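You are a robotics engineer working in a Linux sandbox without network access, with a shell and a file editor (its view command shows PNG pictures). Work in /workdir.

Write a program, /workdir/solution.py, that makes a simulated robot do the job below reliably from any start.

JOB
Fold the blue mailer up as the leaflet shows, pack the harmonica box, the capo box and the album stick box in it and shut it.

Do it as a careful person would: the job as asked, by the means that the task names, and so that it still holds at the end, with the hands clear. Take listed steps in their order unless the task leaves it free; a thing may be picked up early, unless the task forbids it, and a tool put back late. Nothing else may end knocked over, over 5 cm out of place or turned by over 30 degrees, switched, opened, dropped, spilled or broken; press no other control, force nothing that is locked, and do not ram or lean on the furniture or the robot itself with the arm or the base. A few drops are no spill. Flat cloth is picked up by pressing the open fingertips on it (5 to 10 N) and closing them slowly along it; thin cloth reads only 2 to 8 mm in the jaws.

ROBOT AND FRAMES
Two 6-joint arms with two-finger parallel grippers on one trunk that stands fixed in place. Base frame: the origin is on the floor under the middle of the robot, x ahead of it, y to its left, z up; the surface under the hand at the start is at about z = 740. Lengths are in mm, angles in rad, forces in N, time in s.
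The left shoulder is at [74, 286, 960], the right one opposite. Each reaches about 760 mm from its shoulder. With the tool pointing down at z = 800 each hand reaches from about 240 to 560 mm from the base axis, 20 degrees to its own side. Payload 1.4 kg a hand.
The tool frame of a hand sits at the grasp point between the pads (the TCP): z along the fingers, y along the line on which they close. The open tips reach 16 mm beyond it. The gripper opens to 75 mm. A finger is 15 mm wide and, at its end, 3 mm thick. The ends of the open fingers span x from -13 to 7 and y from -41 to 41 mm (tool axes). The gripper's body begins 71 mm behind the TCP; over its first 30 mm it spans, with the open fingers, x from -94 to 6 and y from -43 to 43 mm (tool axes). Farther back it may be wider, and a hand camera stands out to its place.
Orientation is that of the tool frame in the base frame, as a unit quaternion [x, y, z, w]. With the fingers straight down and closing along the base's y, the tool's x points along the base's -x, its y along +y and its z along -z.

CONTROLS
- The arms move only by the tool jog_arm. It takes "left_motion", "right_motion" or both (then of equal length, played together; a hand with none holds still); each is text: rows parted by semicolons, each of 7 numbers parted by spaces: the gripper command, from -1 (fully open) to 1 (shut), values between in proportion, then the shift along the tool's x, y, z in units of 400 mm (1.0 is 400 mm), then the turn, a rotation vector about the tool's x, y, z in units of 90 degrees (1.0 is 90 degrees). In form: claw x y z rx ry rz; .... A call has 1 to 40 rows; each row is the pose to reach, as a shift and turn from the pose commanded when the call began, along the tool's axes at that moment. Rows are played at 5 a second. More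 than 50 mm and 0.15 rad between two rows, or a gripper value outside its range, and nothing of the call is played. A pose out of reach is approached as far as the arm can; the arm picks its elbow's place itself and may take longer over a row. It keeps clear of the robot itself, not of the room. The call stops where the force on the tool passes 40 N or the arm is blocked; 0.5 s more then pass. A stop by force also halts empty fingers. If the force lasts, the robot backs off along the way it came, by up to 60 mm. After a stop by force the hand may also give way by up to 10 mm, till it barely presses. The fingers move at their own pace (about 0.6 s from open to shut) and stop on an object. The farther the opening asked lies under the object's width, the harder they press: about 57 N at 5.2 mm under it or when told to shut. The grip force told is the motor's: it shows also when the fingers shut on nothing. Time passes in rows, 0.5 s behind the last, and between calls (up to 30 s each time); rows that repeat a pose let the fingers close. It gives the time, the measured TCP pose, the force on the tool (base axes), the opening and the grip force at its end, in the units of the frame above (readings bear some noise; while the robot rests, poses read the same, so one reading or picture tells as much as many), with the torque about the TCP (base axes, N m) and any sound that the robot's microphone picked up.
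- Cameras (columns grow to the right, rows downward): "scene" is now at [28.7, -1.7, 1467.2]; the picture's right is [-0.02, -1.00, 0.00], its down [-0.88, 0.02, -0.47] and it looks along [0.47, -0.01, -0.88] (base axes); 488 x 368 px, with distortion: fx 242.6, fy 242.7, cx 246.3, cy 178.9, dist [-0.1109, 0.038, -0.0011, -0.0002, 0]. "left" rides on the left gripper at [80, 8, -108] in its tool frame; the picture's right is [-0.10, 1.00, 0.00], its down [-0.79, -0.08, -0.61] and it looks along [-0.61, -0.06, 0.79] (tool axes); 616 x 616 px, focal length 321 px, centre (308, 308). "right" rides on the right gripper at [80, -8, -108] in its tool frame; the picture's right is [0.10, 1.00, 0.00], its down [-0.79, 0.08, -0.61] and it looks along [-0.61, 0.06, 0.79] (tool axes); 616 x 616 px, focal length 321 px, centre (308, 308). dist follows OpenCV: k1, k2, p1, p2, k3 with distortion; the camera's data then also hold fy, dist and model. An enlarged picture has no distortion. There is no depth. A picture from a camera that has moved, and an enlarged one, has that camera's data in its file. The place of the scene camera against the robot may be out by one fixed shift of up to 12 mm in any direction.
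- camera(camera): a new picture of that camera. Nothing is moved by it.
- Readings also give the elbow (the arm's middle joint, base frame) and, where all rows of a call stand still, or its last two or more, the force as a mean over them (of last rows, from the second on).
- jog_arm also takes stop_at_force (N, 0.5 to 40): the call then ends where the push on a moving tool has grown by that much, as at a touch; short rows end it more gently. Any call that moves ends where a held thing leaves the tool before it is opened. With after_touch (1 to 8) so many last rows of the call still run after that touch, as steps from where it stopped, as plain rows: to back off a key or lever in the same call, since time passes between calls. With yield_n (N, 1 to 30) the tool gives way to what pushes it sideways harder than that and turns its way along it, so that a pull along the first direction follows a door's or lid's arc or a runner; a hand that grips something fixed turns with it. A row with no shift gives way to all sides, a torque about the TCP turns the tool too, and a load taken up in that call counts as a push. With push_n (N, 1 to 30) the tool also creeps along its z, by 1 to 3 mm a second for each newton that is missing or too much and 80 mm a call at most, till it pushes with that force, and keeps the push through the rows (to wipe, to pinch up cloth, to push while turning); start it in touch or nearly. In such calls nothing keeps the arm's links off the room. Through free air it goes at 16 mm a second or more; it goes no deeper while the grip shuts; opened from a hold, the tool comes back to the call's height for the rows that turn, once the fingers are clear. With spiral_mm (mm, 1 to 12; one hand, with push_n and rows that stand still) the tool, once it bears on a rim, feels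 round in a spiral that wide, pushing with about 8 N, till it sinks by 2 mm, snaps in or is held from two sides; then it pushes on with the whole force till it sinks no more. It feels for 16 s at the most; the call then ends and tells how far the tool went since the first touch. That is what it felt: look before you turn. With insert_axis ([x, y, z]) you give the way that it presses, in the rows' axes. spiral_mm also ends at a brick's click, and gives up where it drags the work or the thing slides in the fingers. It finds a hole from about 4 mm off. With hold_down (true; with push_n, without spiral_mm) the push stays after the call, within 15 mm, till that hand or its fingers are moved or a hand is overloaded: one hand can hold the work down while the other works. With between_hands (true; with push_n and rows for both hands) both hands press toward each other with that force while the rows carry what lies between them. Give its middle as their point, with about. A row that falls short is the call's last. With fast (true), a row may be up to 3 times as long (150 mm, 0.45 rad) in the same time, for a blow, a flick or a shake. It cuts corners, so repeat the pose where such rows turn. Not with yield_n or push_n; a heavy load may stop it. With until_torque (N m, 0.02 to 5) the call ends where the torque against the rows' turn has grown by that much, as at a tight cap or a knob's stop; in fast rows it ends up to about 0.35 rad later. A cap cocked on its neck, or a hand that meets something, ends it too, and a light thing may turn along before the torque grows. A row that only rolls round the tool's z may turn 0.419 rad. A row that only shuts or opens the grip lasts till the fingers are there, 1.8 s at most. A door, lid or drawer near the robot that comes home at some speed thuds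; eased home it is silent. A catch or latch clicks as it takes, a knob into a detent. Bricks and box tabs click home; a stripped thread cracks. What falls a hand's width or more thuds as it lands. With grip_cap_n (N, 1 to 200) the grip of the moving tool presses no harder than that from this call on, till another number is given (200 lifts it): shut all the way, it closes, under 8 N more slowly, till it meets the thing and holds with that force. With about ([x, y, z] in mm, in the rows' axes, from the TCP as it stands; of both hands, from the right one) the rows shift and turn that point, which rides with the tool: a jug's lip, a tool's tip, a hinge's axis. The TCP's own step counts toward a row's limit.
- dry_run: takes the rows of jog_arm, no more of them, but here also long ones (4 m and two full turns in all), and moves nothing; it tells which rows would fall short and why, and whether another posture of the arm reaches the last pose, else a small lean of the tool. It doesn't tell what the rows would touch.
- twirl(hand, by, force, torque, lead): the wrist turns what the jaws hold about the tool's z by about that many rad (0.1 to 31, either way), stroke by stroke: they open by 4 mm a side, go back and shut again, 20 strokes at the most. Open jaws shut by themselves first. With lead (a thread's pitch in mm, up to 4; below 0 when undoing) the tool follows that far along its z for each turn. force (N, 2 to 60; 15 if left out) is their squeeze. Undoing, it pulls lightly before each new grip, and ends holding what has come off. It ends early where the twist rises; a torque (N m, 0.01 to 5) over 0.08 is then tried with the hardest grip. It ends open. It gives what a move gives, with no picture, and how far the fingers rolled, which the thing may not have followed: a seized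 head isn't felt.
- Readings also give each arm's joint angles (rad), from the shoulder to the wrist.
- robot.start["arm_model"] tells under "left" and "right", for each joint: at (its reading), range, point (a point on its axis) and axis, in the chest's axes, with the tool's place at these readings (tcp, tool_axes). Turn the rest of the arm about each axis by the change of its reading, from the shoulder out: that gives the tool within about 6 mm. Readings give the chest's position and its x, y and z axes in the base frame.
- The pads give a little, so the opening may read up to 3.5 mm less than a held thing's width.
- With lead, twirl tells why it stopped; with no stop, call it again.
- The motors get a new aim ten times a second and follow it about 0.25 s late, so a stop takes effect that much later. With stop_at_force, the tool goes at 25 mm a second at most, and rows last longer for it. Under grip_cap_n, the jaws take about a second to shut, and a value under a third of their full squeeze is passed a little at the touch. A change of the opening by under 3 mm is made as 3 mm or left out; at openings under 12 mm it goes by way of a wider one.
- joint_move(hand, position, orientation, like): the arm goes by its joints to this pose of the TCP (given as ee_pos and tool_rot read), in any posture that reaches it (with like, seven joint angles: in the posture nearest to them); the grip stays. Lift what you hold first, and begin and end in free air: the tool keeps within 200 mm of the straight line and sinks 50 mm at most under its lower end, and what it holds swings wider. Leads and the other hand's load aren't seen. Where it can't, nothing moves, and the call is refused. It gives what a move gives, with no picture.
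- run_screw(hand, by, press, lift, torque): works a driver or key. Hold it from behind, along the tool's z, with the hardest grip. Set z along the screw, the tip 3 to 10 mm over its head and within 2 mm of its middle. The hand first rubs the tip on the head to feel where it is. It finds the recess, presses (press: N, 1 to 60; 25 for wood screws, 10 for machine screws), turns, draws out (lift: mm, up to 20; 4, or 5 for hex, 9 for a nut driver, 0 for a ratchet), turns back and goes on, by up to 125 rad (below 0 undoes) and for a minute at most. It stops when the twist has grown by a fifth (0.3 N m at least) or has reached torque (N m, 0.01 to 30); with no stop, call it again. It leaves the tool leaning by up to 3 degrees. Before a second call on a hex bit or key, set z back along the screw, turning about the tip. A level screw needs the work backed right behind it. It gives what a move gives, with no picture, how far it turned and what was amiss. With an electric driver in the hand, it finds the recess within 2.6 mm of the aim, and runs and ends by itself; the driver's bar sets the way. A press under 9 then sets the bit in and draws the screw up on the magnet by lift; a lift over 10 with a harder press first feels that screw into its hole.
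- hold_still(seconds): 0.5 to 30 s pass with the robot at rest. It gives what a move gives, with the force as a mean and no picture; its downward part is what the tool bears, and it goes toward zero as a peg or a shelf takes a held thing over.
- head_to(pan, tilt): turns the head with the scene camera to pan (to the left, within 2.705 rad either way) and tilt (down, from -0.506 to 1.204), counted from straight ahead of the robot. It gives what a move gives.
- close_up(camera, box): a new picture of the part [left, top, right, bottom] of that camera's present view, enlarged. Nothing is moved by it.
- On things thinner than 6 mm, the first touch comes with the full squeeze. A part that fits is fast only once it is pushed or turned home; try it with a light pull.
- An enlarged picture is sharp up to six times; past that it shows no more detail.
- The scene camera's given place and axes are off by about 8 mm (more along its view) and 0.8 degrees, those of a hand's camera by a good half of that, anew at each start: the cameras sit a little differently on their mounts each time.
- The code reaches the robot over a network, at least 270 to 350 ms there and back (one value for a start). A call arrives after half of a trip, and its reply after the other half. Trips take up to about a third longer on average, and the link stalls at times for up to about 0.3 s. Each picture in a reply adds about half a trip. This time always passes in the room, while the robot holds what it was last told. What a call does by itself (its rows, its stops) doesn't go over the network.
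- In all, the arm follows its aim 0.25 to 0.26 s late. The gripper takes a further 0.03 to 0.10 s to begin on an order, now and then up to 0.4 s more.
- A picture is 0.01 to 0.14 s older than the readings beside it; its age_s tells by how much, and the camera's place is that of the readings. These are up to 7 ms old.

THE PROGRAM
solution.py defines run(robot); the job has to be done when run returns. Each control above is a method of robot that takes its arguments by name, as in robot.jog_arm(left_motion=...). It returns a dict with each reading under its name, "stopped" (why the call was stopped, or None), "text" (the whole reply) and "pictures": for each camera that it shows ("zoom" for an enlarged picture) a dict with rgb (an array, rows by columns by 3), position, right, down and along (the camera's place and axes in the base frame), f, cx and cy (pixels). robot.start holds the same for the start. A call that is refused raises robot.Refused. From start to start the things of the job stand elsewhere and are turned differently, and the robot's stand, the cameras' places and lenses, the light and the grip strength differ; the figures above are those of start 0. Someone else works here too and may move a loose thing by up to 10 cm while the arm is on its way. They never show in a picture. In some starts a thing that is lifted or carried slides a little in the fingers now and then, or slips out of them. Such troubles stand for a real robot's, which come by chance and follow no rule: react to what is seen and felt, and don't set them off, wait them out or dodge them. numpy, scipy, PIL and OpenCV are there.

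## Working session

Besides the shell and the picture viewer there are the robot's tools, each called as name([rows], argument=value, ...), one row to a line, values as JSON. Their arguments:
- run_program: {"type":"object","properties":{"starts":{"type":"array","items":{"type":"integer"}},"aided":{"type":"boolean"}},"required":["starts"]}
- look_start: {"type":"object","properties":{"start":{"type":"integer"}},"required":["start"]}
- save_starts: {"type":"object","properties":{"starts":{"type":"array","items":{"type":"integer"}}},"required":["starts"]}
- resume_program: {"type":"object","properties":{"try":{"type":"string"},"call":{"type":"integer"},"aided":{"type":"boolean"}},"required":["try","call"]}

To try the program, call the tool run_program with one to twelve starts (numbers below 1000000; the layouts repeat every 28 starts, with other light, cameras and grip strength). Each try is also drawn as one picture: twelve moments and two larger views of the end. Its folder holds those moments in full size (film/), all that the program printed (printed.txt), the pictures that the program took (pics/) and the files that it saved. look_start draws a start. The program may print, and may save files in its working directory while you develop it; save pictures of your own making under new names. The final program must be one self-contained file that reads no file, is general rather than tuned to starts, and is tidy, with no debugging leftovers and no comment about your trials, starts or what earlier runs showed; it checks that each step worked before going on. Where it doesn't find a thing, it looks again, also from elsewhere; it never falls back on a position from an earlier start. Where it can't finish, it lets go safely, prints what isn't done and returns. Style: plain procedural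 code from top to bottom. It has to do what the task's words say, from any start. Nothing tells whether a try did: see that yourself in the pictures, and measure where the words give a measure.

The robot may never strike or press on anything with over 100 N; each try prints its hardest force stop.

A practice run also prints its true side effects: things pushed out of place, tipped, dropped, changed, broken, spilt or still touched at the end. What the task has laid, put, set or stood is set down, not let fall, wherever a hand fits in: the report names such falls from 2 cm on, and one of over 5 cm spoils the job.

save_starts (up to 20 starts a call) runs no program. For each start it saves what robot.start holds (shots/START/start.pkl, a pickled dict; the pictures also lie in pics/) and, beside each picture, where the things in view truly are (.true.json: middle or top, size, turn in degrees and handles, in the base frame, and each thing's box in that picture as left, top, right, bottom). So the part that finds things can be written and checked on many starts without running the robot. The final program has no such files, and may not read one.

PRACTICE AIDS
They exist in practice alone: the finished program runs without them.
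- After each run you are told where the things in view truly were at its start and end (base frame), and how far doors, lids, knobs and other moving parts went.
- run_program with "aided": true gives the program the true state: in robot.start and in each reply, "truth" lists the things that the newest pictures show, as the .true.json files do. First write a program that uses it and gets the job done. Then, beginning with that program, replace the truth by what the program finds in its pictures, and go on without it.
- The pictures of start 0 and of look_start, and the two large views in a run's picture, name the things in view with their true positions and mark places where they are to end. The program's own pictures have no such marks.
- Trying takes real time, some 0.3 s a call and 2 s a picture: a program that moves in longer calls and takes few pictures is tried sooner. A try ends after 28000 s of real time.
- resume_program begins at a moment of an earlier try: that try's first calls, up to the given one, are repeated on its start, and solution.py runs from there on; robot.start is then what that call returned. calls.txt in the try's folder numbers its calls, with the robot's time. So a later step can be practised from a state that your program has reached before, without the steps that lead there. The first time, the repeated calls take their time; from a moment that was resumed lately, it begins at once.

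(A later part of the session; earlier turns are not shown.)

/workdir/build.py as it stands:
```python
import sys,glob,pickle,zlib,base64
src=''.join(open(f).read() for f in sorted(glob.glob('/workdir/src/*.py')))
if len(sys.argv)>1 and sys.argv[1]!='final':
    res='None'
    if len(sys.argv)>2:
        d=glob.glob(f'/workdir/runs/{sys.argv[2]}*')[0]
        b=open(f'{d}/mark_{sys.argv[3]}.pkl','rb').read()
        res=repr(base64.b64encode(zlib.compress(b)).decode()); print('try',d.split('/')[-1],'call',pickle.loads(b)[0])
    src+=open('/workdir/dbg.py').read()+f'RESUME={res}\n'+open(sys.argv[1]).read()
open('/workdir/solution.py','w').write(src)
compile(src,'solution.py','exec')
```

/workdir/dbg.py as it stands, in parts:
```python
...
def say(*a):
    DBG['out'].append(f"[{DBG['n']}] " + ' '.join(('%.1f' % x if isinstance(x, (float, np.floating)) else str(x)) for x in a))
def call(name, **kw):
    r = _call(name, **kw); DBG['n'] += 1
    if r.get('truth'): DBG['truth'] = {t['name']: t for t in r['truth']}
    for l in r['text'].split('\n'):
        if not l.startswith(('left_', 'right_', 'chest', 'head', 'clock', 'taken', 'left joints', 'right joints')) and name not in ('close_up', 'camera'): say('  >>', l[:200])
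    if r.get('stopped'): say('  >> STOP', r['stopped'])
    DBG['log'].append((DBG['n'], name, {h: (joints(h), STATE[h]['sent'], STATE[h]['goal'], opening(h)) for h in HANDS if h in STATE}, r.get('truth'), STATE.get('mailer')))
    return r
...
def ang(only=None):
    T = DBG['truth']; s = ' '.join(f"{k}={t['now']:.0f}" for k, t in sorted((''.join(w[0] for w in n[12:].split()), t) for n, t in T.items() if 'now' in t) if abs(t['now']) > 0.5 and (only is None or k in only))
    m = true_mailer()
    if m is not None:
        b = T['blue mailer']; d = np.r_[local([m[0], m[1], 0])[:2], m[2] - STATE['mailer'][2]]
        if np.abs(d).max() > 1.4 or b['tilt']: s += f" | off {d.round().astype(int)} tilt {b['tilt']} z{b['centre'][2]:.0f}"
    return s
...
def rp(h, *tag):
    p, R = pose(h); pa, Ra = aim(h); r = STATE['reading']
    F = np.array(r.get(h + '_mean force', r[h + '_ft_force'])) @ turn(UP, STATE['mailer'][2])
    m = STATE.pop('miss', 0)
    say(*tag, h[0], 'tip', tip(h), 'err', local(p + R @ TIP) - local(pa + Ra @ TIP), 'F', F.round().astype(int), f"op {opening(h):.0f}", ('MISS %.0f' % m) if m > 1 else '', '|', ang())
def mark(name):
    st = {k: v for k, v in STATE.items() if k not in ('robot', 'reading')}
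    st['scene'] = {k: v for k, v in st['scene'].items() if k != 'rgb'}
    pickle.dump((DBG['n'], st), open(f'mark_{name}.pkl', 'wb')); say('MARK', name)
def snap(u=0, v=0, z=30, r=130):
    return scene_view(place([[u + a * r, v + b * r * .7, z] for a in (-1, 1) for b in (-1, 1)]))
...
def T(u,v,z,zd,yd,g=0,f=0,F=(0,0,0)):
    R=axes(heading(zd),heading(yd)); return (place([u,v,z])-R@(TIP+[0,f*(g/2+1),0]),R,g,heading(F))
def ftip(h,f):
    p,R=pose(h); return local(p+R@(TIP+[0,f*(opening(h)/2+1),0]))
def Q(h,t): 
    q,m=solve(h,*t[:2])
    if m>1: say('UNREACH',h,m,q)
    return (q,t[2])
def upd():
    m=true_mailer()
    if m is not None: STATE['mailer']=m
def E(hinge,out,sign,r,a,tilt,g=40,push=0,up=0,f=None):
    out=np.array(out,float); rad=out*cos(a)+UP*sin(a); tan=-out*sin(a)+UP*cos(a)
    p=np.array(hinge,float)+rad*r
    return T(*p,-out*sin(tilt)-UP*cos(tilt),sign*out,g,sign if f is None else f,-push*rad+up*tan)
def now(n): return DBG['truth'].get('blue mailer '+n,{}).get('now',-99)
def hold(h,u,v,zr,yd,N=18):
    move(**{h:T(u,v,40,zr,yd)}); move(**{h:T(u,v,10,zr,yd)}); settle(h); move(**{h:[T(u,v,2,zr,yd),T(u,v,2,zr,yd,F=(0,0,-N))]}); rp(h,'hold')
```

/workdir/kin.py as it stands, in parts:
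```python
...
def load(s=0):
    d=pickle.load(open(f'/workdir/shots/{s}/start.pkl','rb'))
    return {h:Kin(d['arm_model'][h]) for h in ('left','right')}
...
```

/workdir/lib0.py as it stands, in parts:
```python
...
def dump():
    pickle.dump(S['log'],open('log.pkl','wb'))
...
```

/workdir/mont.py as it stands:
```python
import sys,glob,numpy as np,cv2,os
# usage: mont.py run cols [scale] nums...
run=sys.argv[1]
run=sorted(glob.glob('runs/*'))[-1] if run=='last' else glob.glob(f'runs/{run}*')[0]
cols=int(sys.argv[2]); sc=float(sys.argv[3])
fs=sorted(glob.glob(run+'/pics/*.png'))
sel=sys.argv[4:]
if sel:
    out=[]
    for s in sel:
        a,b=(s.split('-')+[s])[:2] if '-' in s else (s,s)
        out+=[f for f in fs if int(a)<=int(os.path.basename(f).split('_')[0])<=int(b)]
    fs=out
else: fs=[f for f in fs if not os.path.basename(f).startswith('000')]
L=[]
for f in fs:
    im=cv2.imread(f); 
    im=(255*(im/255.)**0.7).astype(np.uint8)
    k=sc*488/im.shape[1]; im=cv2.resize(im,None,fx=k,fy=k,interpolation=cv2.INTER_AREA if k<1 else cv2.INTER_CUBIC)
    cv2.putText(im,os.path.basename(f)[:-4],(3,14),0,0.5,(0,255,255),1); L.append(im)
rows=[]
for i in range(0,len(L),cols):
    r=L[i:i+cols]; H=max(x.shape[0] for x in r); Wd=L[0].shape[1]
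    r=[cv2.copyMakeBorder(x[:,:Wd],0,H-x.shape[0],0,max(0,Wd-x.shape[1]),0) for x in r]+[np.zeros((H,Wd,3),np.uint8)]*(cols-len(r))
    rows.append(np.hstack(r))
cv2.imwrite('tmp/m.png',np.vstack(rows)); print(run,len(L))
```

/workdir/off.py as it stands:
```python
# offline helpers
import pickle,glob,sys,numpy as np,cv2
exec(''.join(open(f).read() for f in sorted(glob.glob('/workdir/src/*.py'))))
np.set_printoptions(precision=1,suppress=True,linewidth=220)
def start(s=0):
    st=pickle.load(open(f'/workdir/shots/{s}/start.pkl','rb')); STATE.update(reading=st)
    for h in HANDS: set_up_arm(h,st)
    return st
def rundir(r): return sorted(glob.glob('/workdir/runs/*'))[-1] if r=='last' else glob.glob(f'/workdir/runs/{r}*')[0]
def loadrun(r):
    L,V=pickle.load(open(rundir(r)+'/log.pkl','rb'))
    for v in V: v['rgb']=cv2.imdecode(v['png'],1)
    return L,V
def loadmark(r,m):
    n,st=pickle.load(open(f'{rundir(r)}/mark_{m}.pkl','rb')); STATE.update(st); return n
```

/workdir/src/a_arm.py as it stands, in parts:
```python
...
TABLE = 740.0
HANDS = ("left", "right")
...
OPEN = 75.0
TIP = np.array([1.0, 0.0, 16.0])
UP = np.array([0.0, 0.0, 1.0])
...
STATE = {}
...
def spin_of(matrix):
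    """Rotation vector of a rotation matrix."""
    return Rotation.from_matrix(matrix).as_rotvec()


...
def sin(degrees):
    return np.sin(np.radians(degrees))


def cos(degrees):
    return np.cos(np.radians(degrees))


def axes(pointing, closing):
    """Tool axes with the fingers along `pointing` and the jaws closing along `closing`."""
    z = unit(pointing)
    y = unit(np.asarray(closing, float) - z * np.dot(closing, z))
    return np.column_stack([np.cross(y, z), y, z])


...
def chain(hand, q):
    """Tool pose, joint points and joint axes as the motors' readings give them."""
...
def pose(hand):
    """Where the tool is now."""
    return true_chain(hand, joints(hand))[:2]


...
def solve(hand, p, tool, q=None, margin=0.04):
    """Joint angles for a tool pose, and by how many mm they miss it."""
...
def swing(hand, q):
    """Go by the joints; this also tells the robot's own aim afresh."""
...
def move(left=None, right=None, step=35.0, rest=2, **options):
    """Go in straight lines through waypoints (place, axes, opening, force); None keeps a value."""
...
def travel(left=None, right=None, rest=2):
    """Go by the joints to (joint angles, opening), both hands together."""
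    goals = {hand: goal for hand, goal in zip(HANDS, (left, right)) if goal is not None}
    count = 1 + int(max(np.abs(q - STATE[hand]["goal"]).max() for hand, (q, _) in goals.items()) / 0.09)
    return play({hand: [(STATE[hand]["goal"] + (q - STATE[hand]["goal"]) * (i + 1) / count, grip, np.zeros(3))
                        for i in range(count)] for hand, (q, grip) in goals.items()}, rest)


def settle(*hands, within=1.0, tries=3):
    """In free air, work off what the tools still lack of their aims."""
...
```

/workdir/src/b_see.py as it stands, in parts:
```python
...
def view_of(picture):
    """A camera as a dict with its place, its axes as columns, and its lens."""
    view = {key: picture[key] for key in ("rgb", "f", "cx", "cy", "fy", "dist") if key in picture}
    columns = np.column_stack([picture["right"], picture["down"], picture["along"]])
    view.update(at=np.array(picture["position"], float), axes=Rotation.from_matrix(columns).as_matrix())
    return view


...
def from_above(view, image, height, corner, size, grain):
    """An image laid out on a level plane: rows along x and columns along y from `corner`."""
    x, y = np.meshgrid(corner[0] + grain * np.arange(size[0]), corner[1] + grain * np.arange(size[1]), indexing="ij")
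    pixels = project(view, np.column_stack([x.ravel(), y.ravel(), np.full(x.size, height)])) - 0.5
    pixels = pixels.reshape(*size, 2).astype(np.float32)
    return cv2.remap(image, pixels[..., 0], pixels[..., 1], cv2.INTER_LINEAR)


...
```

```bash
cd /workdir && cat $(ls -d runs/* | tail -1)/out.txt; python3 mont.py last 3 1.0
```

```text
[41] UNREACH right 63.4 [ 0.7  1.2  0.5  1.2  1.  -1.1]
[43]   >> right hand out of reach, approached as far as the arm can: row 3 (row 3: the arm would meet the other arm; short by 4.0 mm and 0.0 rad)
[45]   >> right hand out of reach, approached as far as the arm can: row 1 (row 1: the arm would meet the other arm; short by 12.0 mm and 0.0 rad)
[50]   >> right hand out of reach, approached as far as the arm can: row 1 (row 1: the arm would meet the other arm; short by 19.0 mm and 0.017 rad)
[51] hold r tip [-2.9 39.4 40.2] err [ 0.2 -0.3 -1.1] F [0 2 0] op 0 MISS 59 | 
[56] == 15 6 [ -19.3 -113.     2.6] l tip [-19.6 -93.1   9.3] err [10.5 18.6  3.8] F [-1 -1  1] op 40  |  | off [ 4 21  0] tilt 0 z742
[57] 1 [ -16.  -106.    12.7] l tip [-16.3 -86.3  20. ] err [13.7 25.4  9.8] F [ 0  0 -1] op 40  |  | off [ 4 21  0] tilt 0 z742
[58] 2.5 [ -16.9 -106.5   17.2] l tip [-17.2 -86.8  24.5] err [12.8 24.8  9.4] F [ 0  0 -1] op 40  |  | off [ 4 21  0] tilt 0 z742
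[59] 5 [ -17.7 -106.3   25.4] l tip [-18.1 -86.6  32.7] err [11.9 24.4  9.2] F [ 0  0 -1] op 40  |  | off [ 4 21  0] tilt 0 z742
[65] == 15 9 [-15.7 -98.5   6.8] l tip [-16.1 -79.   14.6] err [13.9 32.7  9.1] F [-1 -1  1] op 40  |  | off [ 0 18  0] tilt 0 z742
[66] 1 [-10.7 -91.3  18.5] l tip [-11.3 -72.   26.9] err [18.7 39.7 16.7] F [ 0  0 -1] op 40  |  | off [ 0 18  0] tilt 0 z742
[67] 2.5 [-11.7 -91.9  22.5] l tip [-12.3 -72.6  30.8] err [17.7 39.  15.6] F [ 0  0 -1] op 40  |  | off [ 0 18  0] tilt 0 z742
[68] 5 [-12.2 -91.3  30.5] l tip [-12.7 -72.   38.8] err [17.3 39.  15.3] F [ 0  0 -1] op 40  |  | off [ 0 18  0] tilt 0 z742
[74] == 15 13 [-12.1 -79.4  13.4] l tip [-12.8 -60.5  22.5] err [17.3 51.2 17. ] F [-1  0  0] op 40  |  | off [ 1 22  1] tilt 0 z742
[75]   >> left hand out of reach, approached as far as the arm can: row 4 (row 4: the arm would meet the other arm; short by 4.0 mm and 0.0 rad)
[76] 1 [ -7.1 -75.2  22.7] l tip [ -8.  -56.5  32. ] err [ 0.6 -0.5 -0. ] F [ 0 -1  0] op 40  |  | off [ 1 22  1] tilt 0 z742
[78] 2.5 [ -8.6 -75.3  29.6] l tip [ -9.6 -56.6  39.1] err [20.4 54.9 23.9] F [ 1  1 -1] op 40  |  | off [ 1 22  1] tilt 0 z742
[79]   >> left hand out of reach, approached as far as the arm can: row 4 (row 4: the arm would meet the other arm; short by 5.0 mm and 0.0 rad)
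[80] 5 [ -7.8 -74.3  32.7] l tip [ -8.9 -55.7  42.4] err [ 0.3 -0.2 -0. ] F [ 0  0 -1] op 40  |  | off [ 1 22  1] tilt 0 z742
[82] 10 [-18.3 -88.9  49.7] l tip [-18.9 -70.5  59.9] err [11.1 37.8 18.3] F [ 1  0 -1] op 40  |  | off [ 1 22  1] tilt 0 z742
[83] 15 [-19.5 -90.   66.6] l tip [-20.5 -73.   78.9] err [ 9.5 33.  18.4] F [ 1  1 -1] op 40  |  | off [ 1 22  1] tilt 0 z742
[84] 20 [-22.4 -91.3  80.2] l tip [-23.5 -74.8  93.1] err [ 6.5 26.9 15.6] F [ 1  1 -1] op 40  |  | off [ 1 22  1] tilt 0 z742
[85] 25 [-24.2 -87.9  91.7] l tip [-25.1 -71.3 104.5] err [ 4.9 24.1 11.7] F [ 0  0 -2] op 40  |  | off [ 1 22  1] tilt 0 z742
[87] [ -30.  -100.5   69.2] l tip [-30.1 -83.   80.8] err [-0.1  8.2  3.8] F [0 0 1] op 40  |  | off [ 1 22  1] tilt 0 z742
[88] MARK under
[89] l tip [ -33.  -109.    64.2] err [-3.   0.  -1.8] F [0 0 1] op 0  |  | off [ 1 22  1] tilt 0 z742
runs/013_start0 3
```

View /workdir/tmp/m.png

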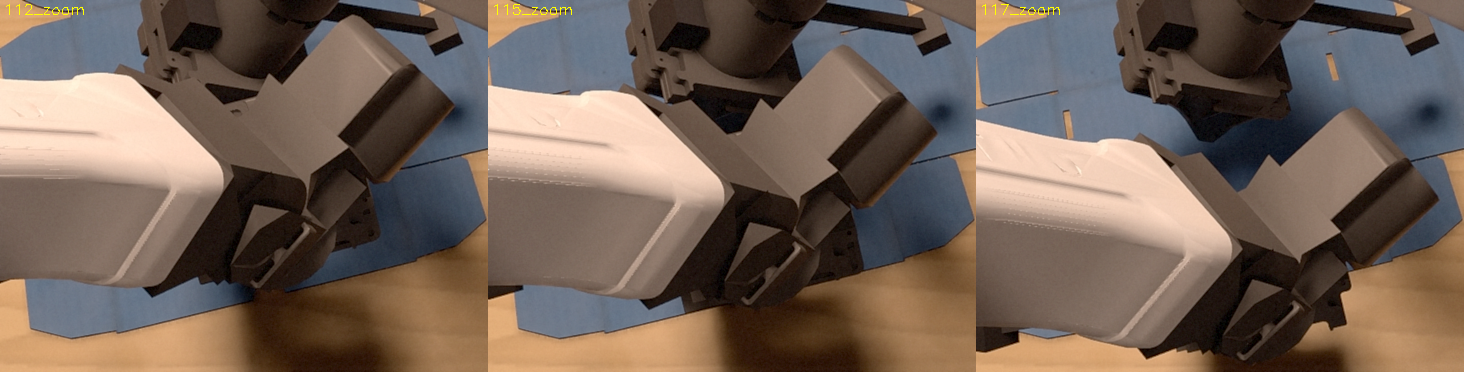

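```bash
cd /workdir && cat > e9.py <<'EOF'
def experiment():
    zr=[-0.7,0.3,-1]; yr=[-1,0,0]
    H=[-103.3,0,1.4]; F=lambda *a,**k: E(H,[-1,0,0],1,*a,**k)
    travel(right=Q('right',T(50,0,100,zr,yr)),left=Q('left',F(190,30,15)))
    hold('right',40,0,zr,yr)
    for tilt,push in ((20,5),(20,8),(10,8)):
        upd()
        move(left=F(162,5,tilt)); settle('left'); move(left=[F(160,0,tilt),F(160,-.5,tilt,up=-2),F(150,-.5,tilt,push=2,up=-2),F(150,-.5,tilt,push=push,up=-2)],step=4); rp('left','==',tilt,push,ftip('left',1))
        for a in (1,3,6):
            move(left=F(150,a,tilt,push=push,up=1),step=1); rp('left',a,ftip('left',1))
        if now('left outer wall')>1.5: break
        move(left=F(165,8,tilt))
    for a,t in ((12,20),(18,30),(24,40),(30,50)):
        move(left=F(148,a,t,push=push*.7,up=1),step=3); rp('left',a,ftip('left',1))
    snap(-150,0,50,110)
    move(left=F(125,28,55),step=3); rp('left',ftip('left',1))
    mark('under')
    snap(-150,0,50,110)
    move(left=F(100,28,55,g=60),step=5); rp('left',ftip('left',1))
    snap(-150,0,50,110)
EOF
python3 build.py e9.py 007 cal
```

```text
try 007_start0 call 41
```

resume_program(try="007_start0", call=41, aided=true)

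```text
start 0: the program ran to its end; ended at 148 s after 22 calls; force stops 0; side effects: band mailer is still touched; picture: runs/014_start0/film.png
truly, at the start (base frame, mm): blue mailer middle [405.0, 129.0, 741.0], turned -77.0 degrees; harmonica box middle [435.0, -346.0, 756.0], turned 162.0 degrees; blue mailer inside top [409.0, 130.0, 743.0], turned -77.0 degrees; capo box middle [457.0, -277.0, 756.0], turned 162.0 degrees; album stick box middle [479.0, -209.0, 756.0], turned 162.0 degrees; blue mailer front wall middle [312.0, 107.0, 741.0], turned to 0.0 degrees (shut 90.0, open 0.0); blue mailer right front ear middle [342.0, -15.0, 741.0], turned to -0.0 degrees (shut 90.0, open 0.0); order board middle [457.0, -277.0, 744.0], turned 162.0 degrees; blue mailer right inner wall middle [455.0, -84.0, 741.0], turned to 0.0 degrees (shut 90.0, open 0.0); blue mailer right wall top middle [446.0, -46.0, 741.0], turned to 0.0 degrees (shut 90.0, open 0.0); blue mailer left front ear middle [284.0, 231.0, 741.0], turned to -0.0 degrees (shut 90.0, open 0.0); blue mailer right outer wall middle [437.0, -7.0, 741.0], turned to -0.0 degrees (shut 90.0, open 0.0); blue mailer left outer wall middle [373.0, 265.0, 741.0], turned to -0.0 degrees (shut 90.0, open 0.0); blue mailer back wall middle [498.0, 151.0, 741.0], turned to -0.0 degrees (shut 90.0, open 0.0); blue mailer right back ear middle [525.0, 28.0, 741.0], turned to 0.0 degrees (shut 90.0, open 0.0); blue mailer left wall top middle [364.0, 304.0, 741.0], turned to 0.0 degrees (shut 90.0, open 0.0)
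truly, at the end (base frame, mm): blue mailer middle [405.0, 129.0, 741.0], turned -77.0 degrees; blue mailer inside top [409.0, 130.0, 743.0], turned -77.0 degrees; album stick box middle [479.0, -209.0, 756.0], turned 162.0 degrees; blue mailer left wall top middle [364.0, 304.0, 742.0], turned to -0.3 degrees (shut 90.0, open 0.0); blue mailer left inner wall middle [355.0, 343.0, 742.0], turned to -0.0 degrees (shut 90.0, open 0.0); blue mailer right outer wall middle [437.0, -7.0, 742.0], turned to 0.0 degrees (shut 90.0, open 0.0); blue mailer left outer wall middle [373.0, 266.0, 742.0], turned to 0.2 degrees (shut 90.0, open 0.0); blue mailer front wall middle [312.0, 107.0, 741.0], turned to 0.0 degrees (shut 90.0, open 0.0); blue mailer back wall middle [498.0, 151.0, 741.0], turned to 0.0 degrees (shut 90.0, open 0.0); blue mailer right front ear middle [342.0, -15.0, 742.0], turned to 0.0 degrees (shut 90.0, open 0.0); blue mailer right back ear middle [525.0, 28.0, 742.0], turned to 0.0 degrees (shut 90.0, open 0.0); blue mailer right wall top middle [446.0, -46.0, 742.0], turned to -0.0 degrees (shut 90.0, open 0.0); blue mailer left back ear middle [468.0, 274.0, 742.0], turned to 0.0 degrees (shut 90.0, open 0.0); blue mailer left front ear middle [284.0, 231.0, 742.0], turned to 0.0 degrees (shut 90.0, open 0.0); blue mailer right inner wall middle [455.0, -84.0, 742.0], turned to -0.0 degrees (shut 90.0, open 0.0); blue mailer lid middle [589.0, 173.0, 741.0], turned to -0.0 degrees (shut 90.0, open 0.0)
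truly, parts that move: blue mailer front wall turns from 90 (shut) to 0 (open) degrees: 0 at the start, 0 to 0 on the way, 0 at the end; blue mailer right front ear turns from 90 (shut) to 0 (open) degrees: -0 at the start, -0 to -0 on the way, 0 at the end; blue mailer right inner wall turns from 90 (shut) to 0 (open) degrees: 0 at the start, 0 to 0 on the way, -0 at the end; blue mailer right wall top turns from 90 (shut) to 0 (open) degrees: 0 at the start, 0 to 0 on the way, -0 at the end; blue mailer left front ear turns from 90 (shut) to 0 (open) degrees: -0 at the start, -0 to -0 on the way, 0 at the end; blue mailer right outer wall turns from 90 (shut) to 0 (open) degrees: -0 at the start, -0 to -0 on the way, 0 at the end; blue mailer left outer wall turns from 90 (shut) to 0 (open) degrees: -0 at the start, -0 to 5.8 on the way, 0.2 at the end; blue mailer back wall turns from 90 (shut) to 0 (open) degrees: -0 at the start, -0 to -0 on the way, 0 at the end
```

```bash
cd /workdir && cat $(ls -d runs/* | tail -1)/out.txt; python3 mont.py last 3 1.0
```

```text
[46] hold r tip [43.9 -2.8 -0.3] err [ 3.9 -2.8 -2.3] F [ 4 -3 22] op 0  | 
[51] == 20 5 [-255.    -0.9    1. ] l tip [-235.1   -0.9    8.1] err [-1.5 -0.9  0.8] F [-4  2  2] op 40  | 
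[52] 1 [-253.9   -1.1    4.4] l tip [-234.    -1.    11.5] err [-0.5 -1.   0.3] F [-5  1 -1] op 40  | low=1
[53] 3 [-253.8   -1.5    8.7] l tip [-233.9   -1.4   15.9] err [-0.5 -1.4 -0.6] F [-4  0 -1] op 40  | liw=1 low=2 lwt=1
[54] 6 [-253.2   -0.8   16.8] l tip [-233.3   -0.7   23.9] err [-0.5 -0.7 -0.3] F [-4  0 -1] op 40  | liw=3 low=3 lwt=3
[55] 12 [-250.5   -1.2   31.3] l tip [-230.5   -1.1   38.4] err [-2.2 -1.1 -0.9] F [-3  0 -1] op 40  | liw=6 low=6 lwt=6
[56] 18 [-232.3   -2.9   49.3] l tip [-214.6   -2.7   60.7] err [11.3 -2.7  3. ] F [ 0 -2  0] op 40  | 
[57] 24 [-227.5   -3.6   64.4] l tip [-211.9   -3.3   78.4] err [10.5 -3.3  3.3] F [ 1 -1  0] op 40  | 
[58] 30 [-223.    -2.8   76.2] l tip [-209.8   -2.7   92.6] err [ 8.1 -2.7  1.2] F [ 1 -2  0] op 40  | 
[60] [-214.1   -1.4   58.7] l tip [-202.    -1.4   75.8] err [-0.3 -1.4 -1.4] F [0 0 1] op 40  | 
[60] MARK under
[62] [-192.2   -1.5   47.5] l tip [-174.4   -1.3   72.8] err [-0.5 -1.3 -1. ] F [-1  1 -1] op 60  | 
runs/014_start0 3
```

```bash
cd /workdir && cat > e10.py <<'EOF'
def P(foot,out,sign,a,gap,g,N=0):
    # inner fingertip at foot, jaws along the panel raised by a
    out=np.array(out,float); rad=out*cos(a)+UP*sin(a); tan=-out*sin(a)+UP*cos(a)
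    p=np.array(foot,float)+rad*gap/2
    t=T(*p,-tan,sign*out,g,0,(0,0,-N)); return t
def flip(h,name,hinge,out,R,sign,inset,N,cap,angles):
    upd(); out=np.array(out,float); foot=np.array(hinge,float)-out*inset+[0,0,2.8]; gap=R+inset+3
    travel(**{h:Q(h,P(foot+[0,0,50],out,sign,-2.4,gap,gap))})
    move(**{h:P(foot+[0,0,8],out,sign,-2.4,gap,gap)}); settle(h)
    move(**{h:[P(foot,out,sign,-2.4,gap,gap),P(foot,out,sign,-2.4,gap,gap,N)]},step=4); rp(h,'down',ftip(h,1),ftip(h,-1))
    move(**{h:P(foot+out*1.5,out,sign,-2.4,gap-3,0,N)},rest=8,grip_cap_n=cap); rp(h,'shut',ftip(h,1),ftip(h,-1))
    for a in angles:
        move(**{h:P(foot+out*1.5,out,sign,a,gap-3,0,N)},step=2); rp(h,a,ftip(h,1),ftip(h,-1))
    snap(*foot[:2],20,90)
    move(**{h:P(foot+out*1.5,out,sign,a,gap-3,75,0)},rest=4,grip_cap_n=200); rp(h,'open')
    move(**{h:P(foot+[0,0,70],out,sign,a*.7,gap,75,0)}); rp(h,'off')
    call('hold_still',seconds=10); say(ang())
def experiment():
    flip('left','lfe',[-100,-92,0],[-1,0,0],54.4,1,8,12,7,(5,12,25,40,55))
    flip('left','lbe',[-100,92,0],[-1,0,0],54.4,1,8,14,10,(5,15,30))
    flip('left','liw',[-183,0,0],[-1,0,0],70.2,1,1,14,10,(5,15,30,45,55))
    mark('flipped')
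EOF
python3 build.py e10.py 007 cal
```

```text
try 007_start0 call 41
```

resume_program(try="007_start0", call=41, aided=true)

```text
start 0: the program ran to its end; ended at 226 s after 46 calls; force stops 0; side effects: none; picture: runs/015_start0/film.png
truly, at the start (base frame, mm): blue mailer middle [405.0, 129.0, 741.0], turned -77.0 degrees; harmonica box middle [435.0, -346.0, 756.0], turned 162.0 degrees; blue mailer inside top [409.0, 130.0, 743.0], turned -77.0 degrees; capo box middle [457.0, -277.0, 756.0], turned 162.0 degrees; album stick box middle [479.0, -209.0, 756.0], turned 162.0 degrees; blue mailer front wall middle [312.0, 107.0, 741.0], turned to 0.0 degrees (shut 90.0, open 0.0); blue mailer right front ear middle [342.0, -15.0, 741.0], turned to -0.0 degrees (shut 90.0, open 0.0); order board middle [457.0, -277.0, 744.0], turned 162.0 degrees; blue mailer right inner wall middle [455.0, -84.0, 741.0], turned to 0.0 degrees (shut 90.0, open 0.0); blue mailer right wall top middle [446.0, -46.0, 741.0], turned to 0.0 degrees (shut 90.0, open 0.0); blue mailer left front ear middle [284.0, 231.0, 741.0], turned to -0.0 degrees (shut 90.0, open 0.0); blue mailer right outer wall middle [437.0, -7.0, 741.0], turned to -0.0 degrees (shut 90.0, open 0.0); blue mailer left outer wall middle [373.0, 265.0, 741.0], turned to -0.0 degrees (shut 90.0, open 0.0); blue mailer back wall middle [498.0, 151.0, 741.0], turned to -0.0 degrees (shut 90.0, open 0.0); blue mailer right back ear middle [525.0, 28.0, 741.0], turned to 0.0 degrees (shut 90.0, open 0.0); blue mailer left wall top middle [364.0, 304.0, 741.0], turned to 0.0 degrees (shut 90.0, open 0.0)
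truly, at the end (base frame, mm): blue mailer middle [405.0, 134.0, 742.0], turned -77.0 degrees; harmonica box middle [435.0, -346.0, 756.0], turned 162.0 degrees; blue mailer inside top [409.0, 135.0, 743.0], turned -77.0 degrees; capo box middle [457.0, -277.0, 756.0], turned 162.0 degrees; album stick box middle [479.0, -209.0, 756.0], turned 162.0 degrees; blue mailer left inner wall middle [356.0, 344.0, 757.0], turned to 25.3 degrees (shut 90.0, open 0.0); blue mailer left wall top middle [364.0, 309.0, 742.0], turned to -0.3 degrees (shut 90.0, open 0.0); blue mailer left outer wall middle [373.0, 270.0, 742.0], turned to 0.0 degrees (shut 90.0, open 0.0); blue mailer left back ear middle [468.0, 279.0, 742.0], turned to 0.4 degrees (shut 90.0, open 0.0); blue mailer left front ear middle [285.0, 235.0, 742.0], turned to 0.0 degrees (shut 90.0, open 0.0); blue mailer left lid wing middle [562.0, 294.0, 742.0], turned to 0.2 degrees (shut 90.0, open 0.0); blue mailer back wall middle [499.0, 156.0, 742.0], turned to -0.0 degrees (shut 90.0, open 0.0); blue mailer front wall middle [313.0, 112.0, 742.0], turned to 0.0 degrees (shut 90.0, open 0.0); blue mailer lid middle [590.0, 178.0, 741.0], turned to 0.0 degrees (shut 90.0, open 0.0); purple mini plug middle [542.0, 607.0, 754.0], turned 90.0 degrees; blue mailer right back ear middle [526.0, 33.0, 742.0], turned to 0.0 degrees (shut 90.0, open 0.0)
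truly, parts that move: blue mailer front wall turns from 90 (shut) to 0 (open) degrees: 0 at the start, 0 to 0 on the way, 0 at the end; blue mailer right front ear turns from 90 (shut) to 0 (open) degrees: -0 at the start, -0 to -0 on the way, 0 at the end; blue mailer right inner wall turns from 90 (shut) to 0 (open) degrees: 0 at the start, 0 to 0 on the way, 0 at the end; blue mailer right wall top turns from 90 (shut) to 0 (open) degrees: 0 at the start, 0 to 0 on the way, 0 at the end; blue mailer left front ear turns from 90 (shut) to 0 (open) degrees: -0 at the start, -0 to 7.9 on the way, 0 at the end; blue mailer right outer wall turns from 90 (shut) to 0 (open) degrees: -0 at the start, -0 to -0 on the way, 0 at the end; blue mailer left outer wall turns from 90 (shut) to 0 (open) degrees: -0 at the start, -0 to -0 on the way, 0 at the end; blue mailer back wall turns from 90 (shut) to 0 (open) degrees: -0 at the start, -0 to -0 on the way, -0 at the end
```

```bash
cd /workdir && cat $(ls -d runs/* | tail -1)/out.txt; python3 mont.py last 3 1.0
```

```text
[47] down [-160.4  -95.5   -1. ] [-93.2 -95.4   1.3] l tip [-126.8  -95.4    0.1] err [-2.1 -3.4 -1.3] F [-1  1 14] op 65  | 
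[48] shut [-158.9  -95.6   -1.4] [-93.7 -95.3   1.2] l tip [-126.3  -95.5   -0.1] err [-1.6 -3.5 -1.6] F [ 0  1 15] op 63  | 
[49] 5 [-156.2  -95.2    7. ] [-94.8 -95.4   1.7] l tip [-125.5  -95.3    4.4] err [-0.9 -3.3 -1.1] F [-2 -1 11] op 60  | lfe=8
[50] 12 [-144.6  -95.    11.4] [-97.8 -95.    2.1] l tip [-121.2  -95.     6.7] err [ 2.8 -3.  -2.6] F [-1 -1 10] op 46  | 
[51] 25 [-119.1  -93.1    9.1] [-104.4  -92.9    3. ] l tip [-111.7  -93.     6.1] err [10.1 -1.  -9.9] F [ 0 -1  8] op 14  |  | off [-3  0 -1] tilt 0 z742
[52] 40 [-110.3  -91.6    4.6] [-108.7  -91.5    3.4] l tip [-109.5  -91.5    4. ] err [  7.9   0.5 -18.8] F [-2 -2  4] op 0  |  | off [-4  0 -1] tilt 0 z742
[53] 55 [-105.5  -90.     6.1] [-104.3  -89.9    4.5] l tip [-104.9  -89.9    5.3] err [  6.5   2.1 -23.1] F [-3 -2  5] op 0  |  | off [-2  1  0] tilt 0 z742
[55] open l tip [-124.   -89.8   39.3] err [-12.6   2.2  10.9] F [-2  1  3] op 74  |  | off [-2  1  0] tilt 0 z742
[56] off l tip [-116.3  -91.9   95.1] err [1.3 0.1 1.9] F [1 1 0] op 75  | 
[57] 
[63] down [-159.3   91.5   -2. ] [-91.5  91.9   0.6] l tip [-125.4   91.7   -0.7] err [-0.7 -0.3 -2.1] F [-2  0 16] op 66  | 
[64] shut [-156.9   91.4   -2. ] [-92.9  91.7   0.7] l tip [-124.9   91.6   -0.6] err [-0.2 -0.4 -2.1] F [-1 -1 16] op 62  | 
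[65] 5 [-156.9   91.1    4.4] [-93.2  91.5   0.5] l tip [-125.    91.3    2.5] err [-0.4 -0.7 -3.1] F [-2 -2 13] op 62  | lbe=7
[66] 15 [-143.8   91.6   12.6] [-96.2  92.    0.9] l tip [-120.    91.8    6.8] err [ 3.7 -0.2 -4.1] F [-2 -2 13] op 47  | 
[67] 30 [-113.9   93.2    7.7] [-102.6   93.4    2. ] l tip [-108.2   93.3    4.9] err [ 12.3   1.3 -13.5] F [-1 -2 11] op 11  |  | off [-3  1  0] tilt 0 z742
[69] open l tip [-135.4   92.2   25.3] err [-14.9   0.2   6.9] F [-2  1  4] op 74  |  | off [-4  1  0] tilt 0 z742
[70] off l tip [-123.1   93.6   91.5] err [-0.5  1.6  7. ] F [1 2 0] op 75  |  | off [-4  1  0] tilt 0 z742
[71]  | off [-4  1  0] tilt 0 z742
[77] down [-257.5   -1.5   -1.5] [-181.1   -1.5    1.8] l tip [-219.3   -1.5    0.1] err [-0.2 -1.5 -1.1] F [ 2  1 16] op 74  | 
[78] shut [-255.9   -1.2   -1.3] [-188.5   -1.5    1.5] l tip [-222.2   -1.3    0.1] err [-3.1 -1.3 -1.2] F [-1  1 17] op 66  | 
[79] 5 [-255.7   -1.9    7.6] [-188.4   -2.2    2. ] l tip [-222.    -2.1    4.8] err [-3.1 -2.1 -1.1] F [-3  0 11] op 66  | liw=7
[80] 15 [-252.3   -2.1   19.2] [-187.    -2.5    2.2] l tip [-219.7   -2.3   10.7] err [-1.8 -2.3 -1.4] F [-3 -1 14] op 66  | liw=15 lwt=2
[81] 30 [-244.7   -1.7   36.2] [-185.9   -2.     3.1] l tip [-215.3   -1.9   19.6] err [-1.  -1.9 -1. ] F [-2 -1 15] op 66  | liw=30 lwt=2
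[82] 45 [-232.9   -1.3   51.1] [-184.7   -1.6    3.9] l tip [-208.8   -1.5   27.5] err [-0.1 -1.5 -0.5] F [-2 -2 15] op 66  | liw=45 lwt=2
[83] 55 [-222.9   -1.7   58.9] [-183.9   -2.1    3.9] l tip [-203.4   -1.9   31.4] err [ 0.5 -1.9 -0.6] F [-2 -1 15] op 66  | liw=56 lwt=1
[85] open l tip [-206.2   -1.5   37.7] err [-2.3 -1.5  5.7] F [-1 -1  3] op 75  | liw=25
[86] off l tip [-211.     0.9   97.3] err [0.1 0.9 1.4] F [1 1 0] op 75  | liw=25
[87] liw=25
[87] MARK flipped
runs/015_start0 3
```

```bash
cd /workdir
cat rect.py | head -40; python3 - <<'EOF'
import json,glob
names={}
for s in range(28):
    seen={}
    for f in glob.glob(f'/workdir/shots/{s}/**/*.true.json',recursive=True):
        d=json.load(open(f))
        for t in (d if isinstance(d,list) else d.get('things',[])):
            seen[t['name']]=t
    m=seen.get('blue mailer'); b=seen.get('order board')
    print(s, m and (m['centre'][:2],m['yaw']), b and (b['centre'][:2],b['yaw']), [(n,t['centre'][:2]) for n,t in seen.items() if 'mailer' not in n and 'box' not in n and 'board' not in n])
EOF
```

```text
import pickle,json,numpy as np,cv2,glob
from lib0 import *
def loadpic(f):
    P={k:(np.array(v) if isinstance(v,list) else v) for k,v in json.load(open(f[:-4]+'.json')).items()}
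    P['rgb']=cv2.imread(f)[:,:,::-1].copy(); return P
def plane_view(P,o,a,b,ar,br,res=0.5):
    A,B=np.meshgrid(np.arange(ar[0],ar[1],res),np.arange(br[1],br[0],-res))
    X=o+A[...,None]*a+B[...,None]*b
    uv=proj(P,X.reshape(-1,3)).reshape(A.shape+(2,)).astype(np.float32)
    return cv2.remap(P['rgb'],uv[...,0]-0.5,uv[...,1]-0.5,cv2.INTER_CUBIC)
def grid(im,ar,br,res,st=10):
    im=(255*(im/255.)**0.7).astype(np.uint8); o=im.copy()
    for a in range(int(np.ceil(ar[0]/st))*st,ar[1],st):
        x=int(round((a-ar[0])/res)); cv2.line(o,(x,0),(x,im.shape[0]),(255,255,0) if a%50==0 else (0,255,0),1)
    for b in range(int(np.ceil(br[0]/st))*st,br[1],st):
        y=int(round((br[1]-b)/res)); cv2.line(o,(0,y),(im.shape[1],y),(255,255,0) if b%50==0 else (0,255,0),1)
    im=cv2.addWeighted(im,0.75,o,0.25,0)
    for a in range(int(np.ceil(ar[0]/50))*50,ar[1],50): cv2.putText(im,str(a),(int((a-ar[0])/res),12),0,0.45,(255,255,255),1)
    for b in range(int(np.ceil(br[0]/50))*50,br[1],50): cv2.putText(im,str(b),(0,int((br[1]-b)/res)),0,0.45,(255,255,255),1)
    return im
0 ([405.0, 129.0], -77.0) ([457.0, -277.0], 162.0) []
1 ([390.0, 196.0], -122.0) ([408.0, -178.0], -101.0) []
2 ([400.0, 104.0], -115.0) ([442.0, -257.0], 99.0) []
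3 ([303.0, 217.0], -84.0) ([356.0, -202.0], -33.0) []
4 ([305.0, 52.0], -114.0) ([334.0, -309.0], 47.0) []
5 ([313.0, 104.0], -122.0) ([306.0, -362.0], 124.0) []
6 ([363.0, 214.0], -98.0) ([379.0, -252.0], -135.0) []
7 ([446.0, 190.0], -74.0) ([489.0, -258.0], -154.0) []
8 ([409.0, 126.0], -106.0) ([407.0, -298.0], 116.0) []
9 ([357.0, 87.0], -105.0) ([385.0, -319.0], 52.0) []
10 ([314.0, 137.0], -107.0) None []
11 ([360.0, 163.0], -58.0) ([420.0, -200.0], -17.0) []
12 ([332.0, 58.0], -111.0) ([300.0, -296.0], 61.0) []
13 ([314.0, 256.0], -85.0) ([292.0, -163.0], -68.0) []
14 ([299.0, 196.0], -73.0) ([291.0, -274.0], -18.0) []
15 ([299.0, 204.0], -80.0) ([356.0, -251.0], 90.0) []
16 ([350.0, 228.0], -74.0) ([336.0, -188.0], -161.0) []
17 ([415.0, 83.0], -72.0) ([381.0, -369.0], 162.0) []
18 ([405.0, 141.0], -97.0) ([446.0, -224.0], 136.0) []
19 ([298.0, 203.0], -125.0) ([332.0, -221.0], -180.0) []
20 ([351.0, 141.0], -114.0) ([358.0, -242.0], -40.0) []
21 ([354.0, 102.0], -101.0) ([371.0, -247.0], 81.0) []
22 ([342.0, 94.0], -79.0) ([416.0, -260.0], -92.0) []
23 ([458.0, 145.0], -61.0) ([366.0, -271.0], 160.0) []
24 ([300.0, 176.0], -65.0) ([339.0, -194.0], -123.0) []
25 ([311.0, 284.0], -73.0) ([336.0, -141.0], 64.0) []
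26 ([412.0, 243.0], -86.0) None []
27 ([349.0, 261.0], -95.0) ([382.0, -210.0], 21.0) []
```

```bash
cd /workdir && cat > t.py <<'EOF'
from off import *
ims=[]
for s in (0,4,5,7,11,13,19,23,25):
    st=start(s); v=view_of(st['pictures']['scene'])
    im=from_above(v,v['rgb'],TABLE,(-50,-750),(420,600),2.5)[::-1,::-1]
    im=(255*(im/255.)**0.7).astype(np.uint8)[:,:,::-1].copy()
    for x in range(0,1000,200): cv2.line(im,(0,int(419-(x+50)/2.5)),(12,int(419-(x+50)/2.5)),(0,255,255),1); cv2.putText(im,str(x),(14,int(423-(x+50)/2.5)),0,.4,(0,255,255))
    for y in range(-600,800,200): cv2.putText(im,'|%d'%y,(int(598-(y+750)/2.5),415),0,.4,(0,255,255))
    cv2.putText(im,str(s),(500,20),0,.7,(0,255,255),2); ims.append(im)
cv2.imwrite('tmp/m.png',np.vstack([np.hstack(ims[i:i+3]) for i in (0,3,6)]))
EOF
python3 t.py
```

```text
(no output)
```

View /workdir/tmp/m.png

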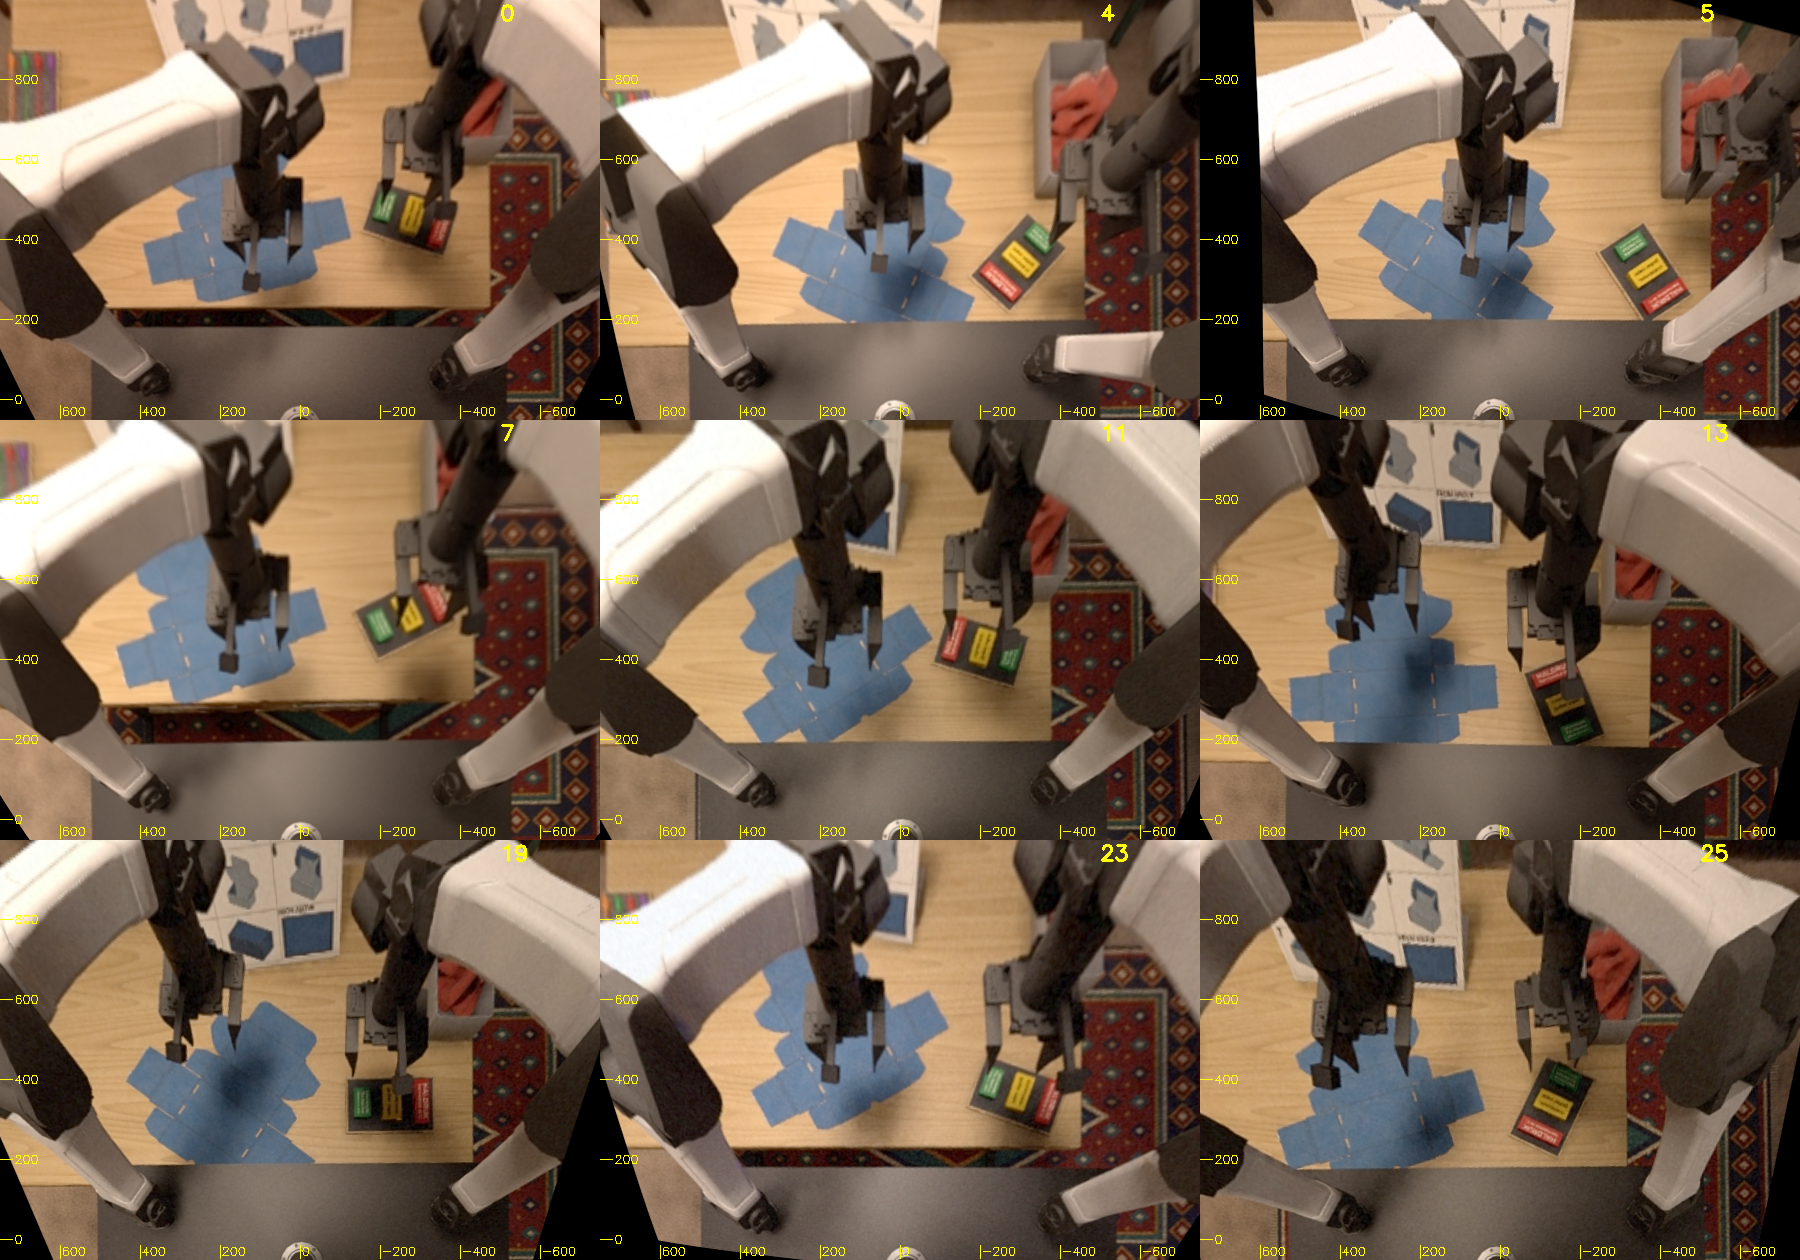

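```bash
cd /workdir && cat > e11.py <<'EOF'
def experiment():
    rng=np.random.default_rng(1); robot=STATE['robot']; data=[]
    for h in HANDS: swing(h,np.array([0,0.5,1.4,0.9,1.57,0]))
    q0={h:STATE[h]['sent'].copy() for h in HANDS}
    def sample(h,c,sp):
        s=1 if h=='left' else -1
        for _ in range(200):
            p=c+rng.normal(0,sp,3)*[1,1,.7]; p[2]=max(p[2],745)
            t=rng.uniform(0,62); az=rng.normal(-s*70,55)
            z=np.array([sin(t)*cos(az),sin(t)*sin(az),-cos(t)]); r=rng.uniform(0,360)
            R=axes(z,[cos(r),sin(r),0])
            q,m=solve(h,p-R@TIP,R,q0[h]+[s*0.3*0,0.5,-.3,0,0,0])
            if m<0.5: return q
        return None
    for n in range(520):
        mode='pair' if n<400 else 'body'
        if mode=='pair':
            c=np.array([rng.uniform(300,450),rng.uniform(-20,170),rng.uniform(750,800)])
            q={h:sample(h,c,30) for h in HANDS}
        else:
            h=HANDS[n%2]; s=1 if h=='left' else -1
            q=dict(q0); q[h]=sample(h,np.array([rng.uniform(170,290),s*rng.uniform(-150,350),770]),15)
        if any(v is None for v in q.values()): continue
        g={h:rng.choice([0,0,40,75]) for h in HANDS}
        shares=np.r_[np.linspace(0,.55,9)[1:],np.linspace(.55,1,33)[1:]]
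        mo={}; path={}
        for h in HANDS:
            p0,t0=chain(h,q0[h])[:2]; L=[]; path[h]=[q0[h]+(q[h]-q0[h])*s for s in shares]
            for qq in path[h]:
                p,t=chain(h,qq)[:2]
                L.append(' '.join('%.5f'%x for x in [1-2*g[h]/OPEN,*(t0.T@(p-p0)/400),*(spin_of(t0.T@t)/(np.pi/2))]))
            mo[h+'_motion']=';'.join(L)
        try: r=robot.dry_run(**mo); txt=r['text']
        except robot.Refused as e: txt='REFUSED '+str(e)
        data.append((mode,path,g,txt))
        if n in (0,1,2,400,401): say(txt[:500])
    pickle.dump(data,open('dry.pkl','wb'))
EOF
python3 build.py e11.py
```

```text
(no output)
```

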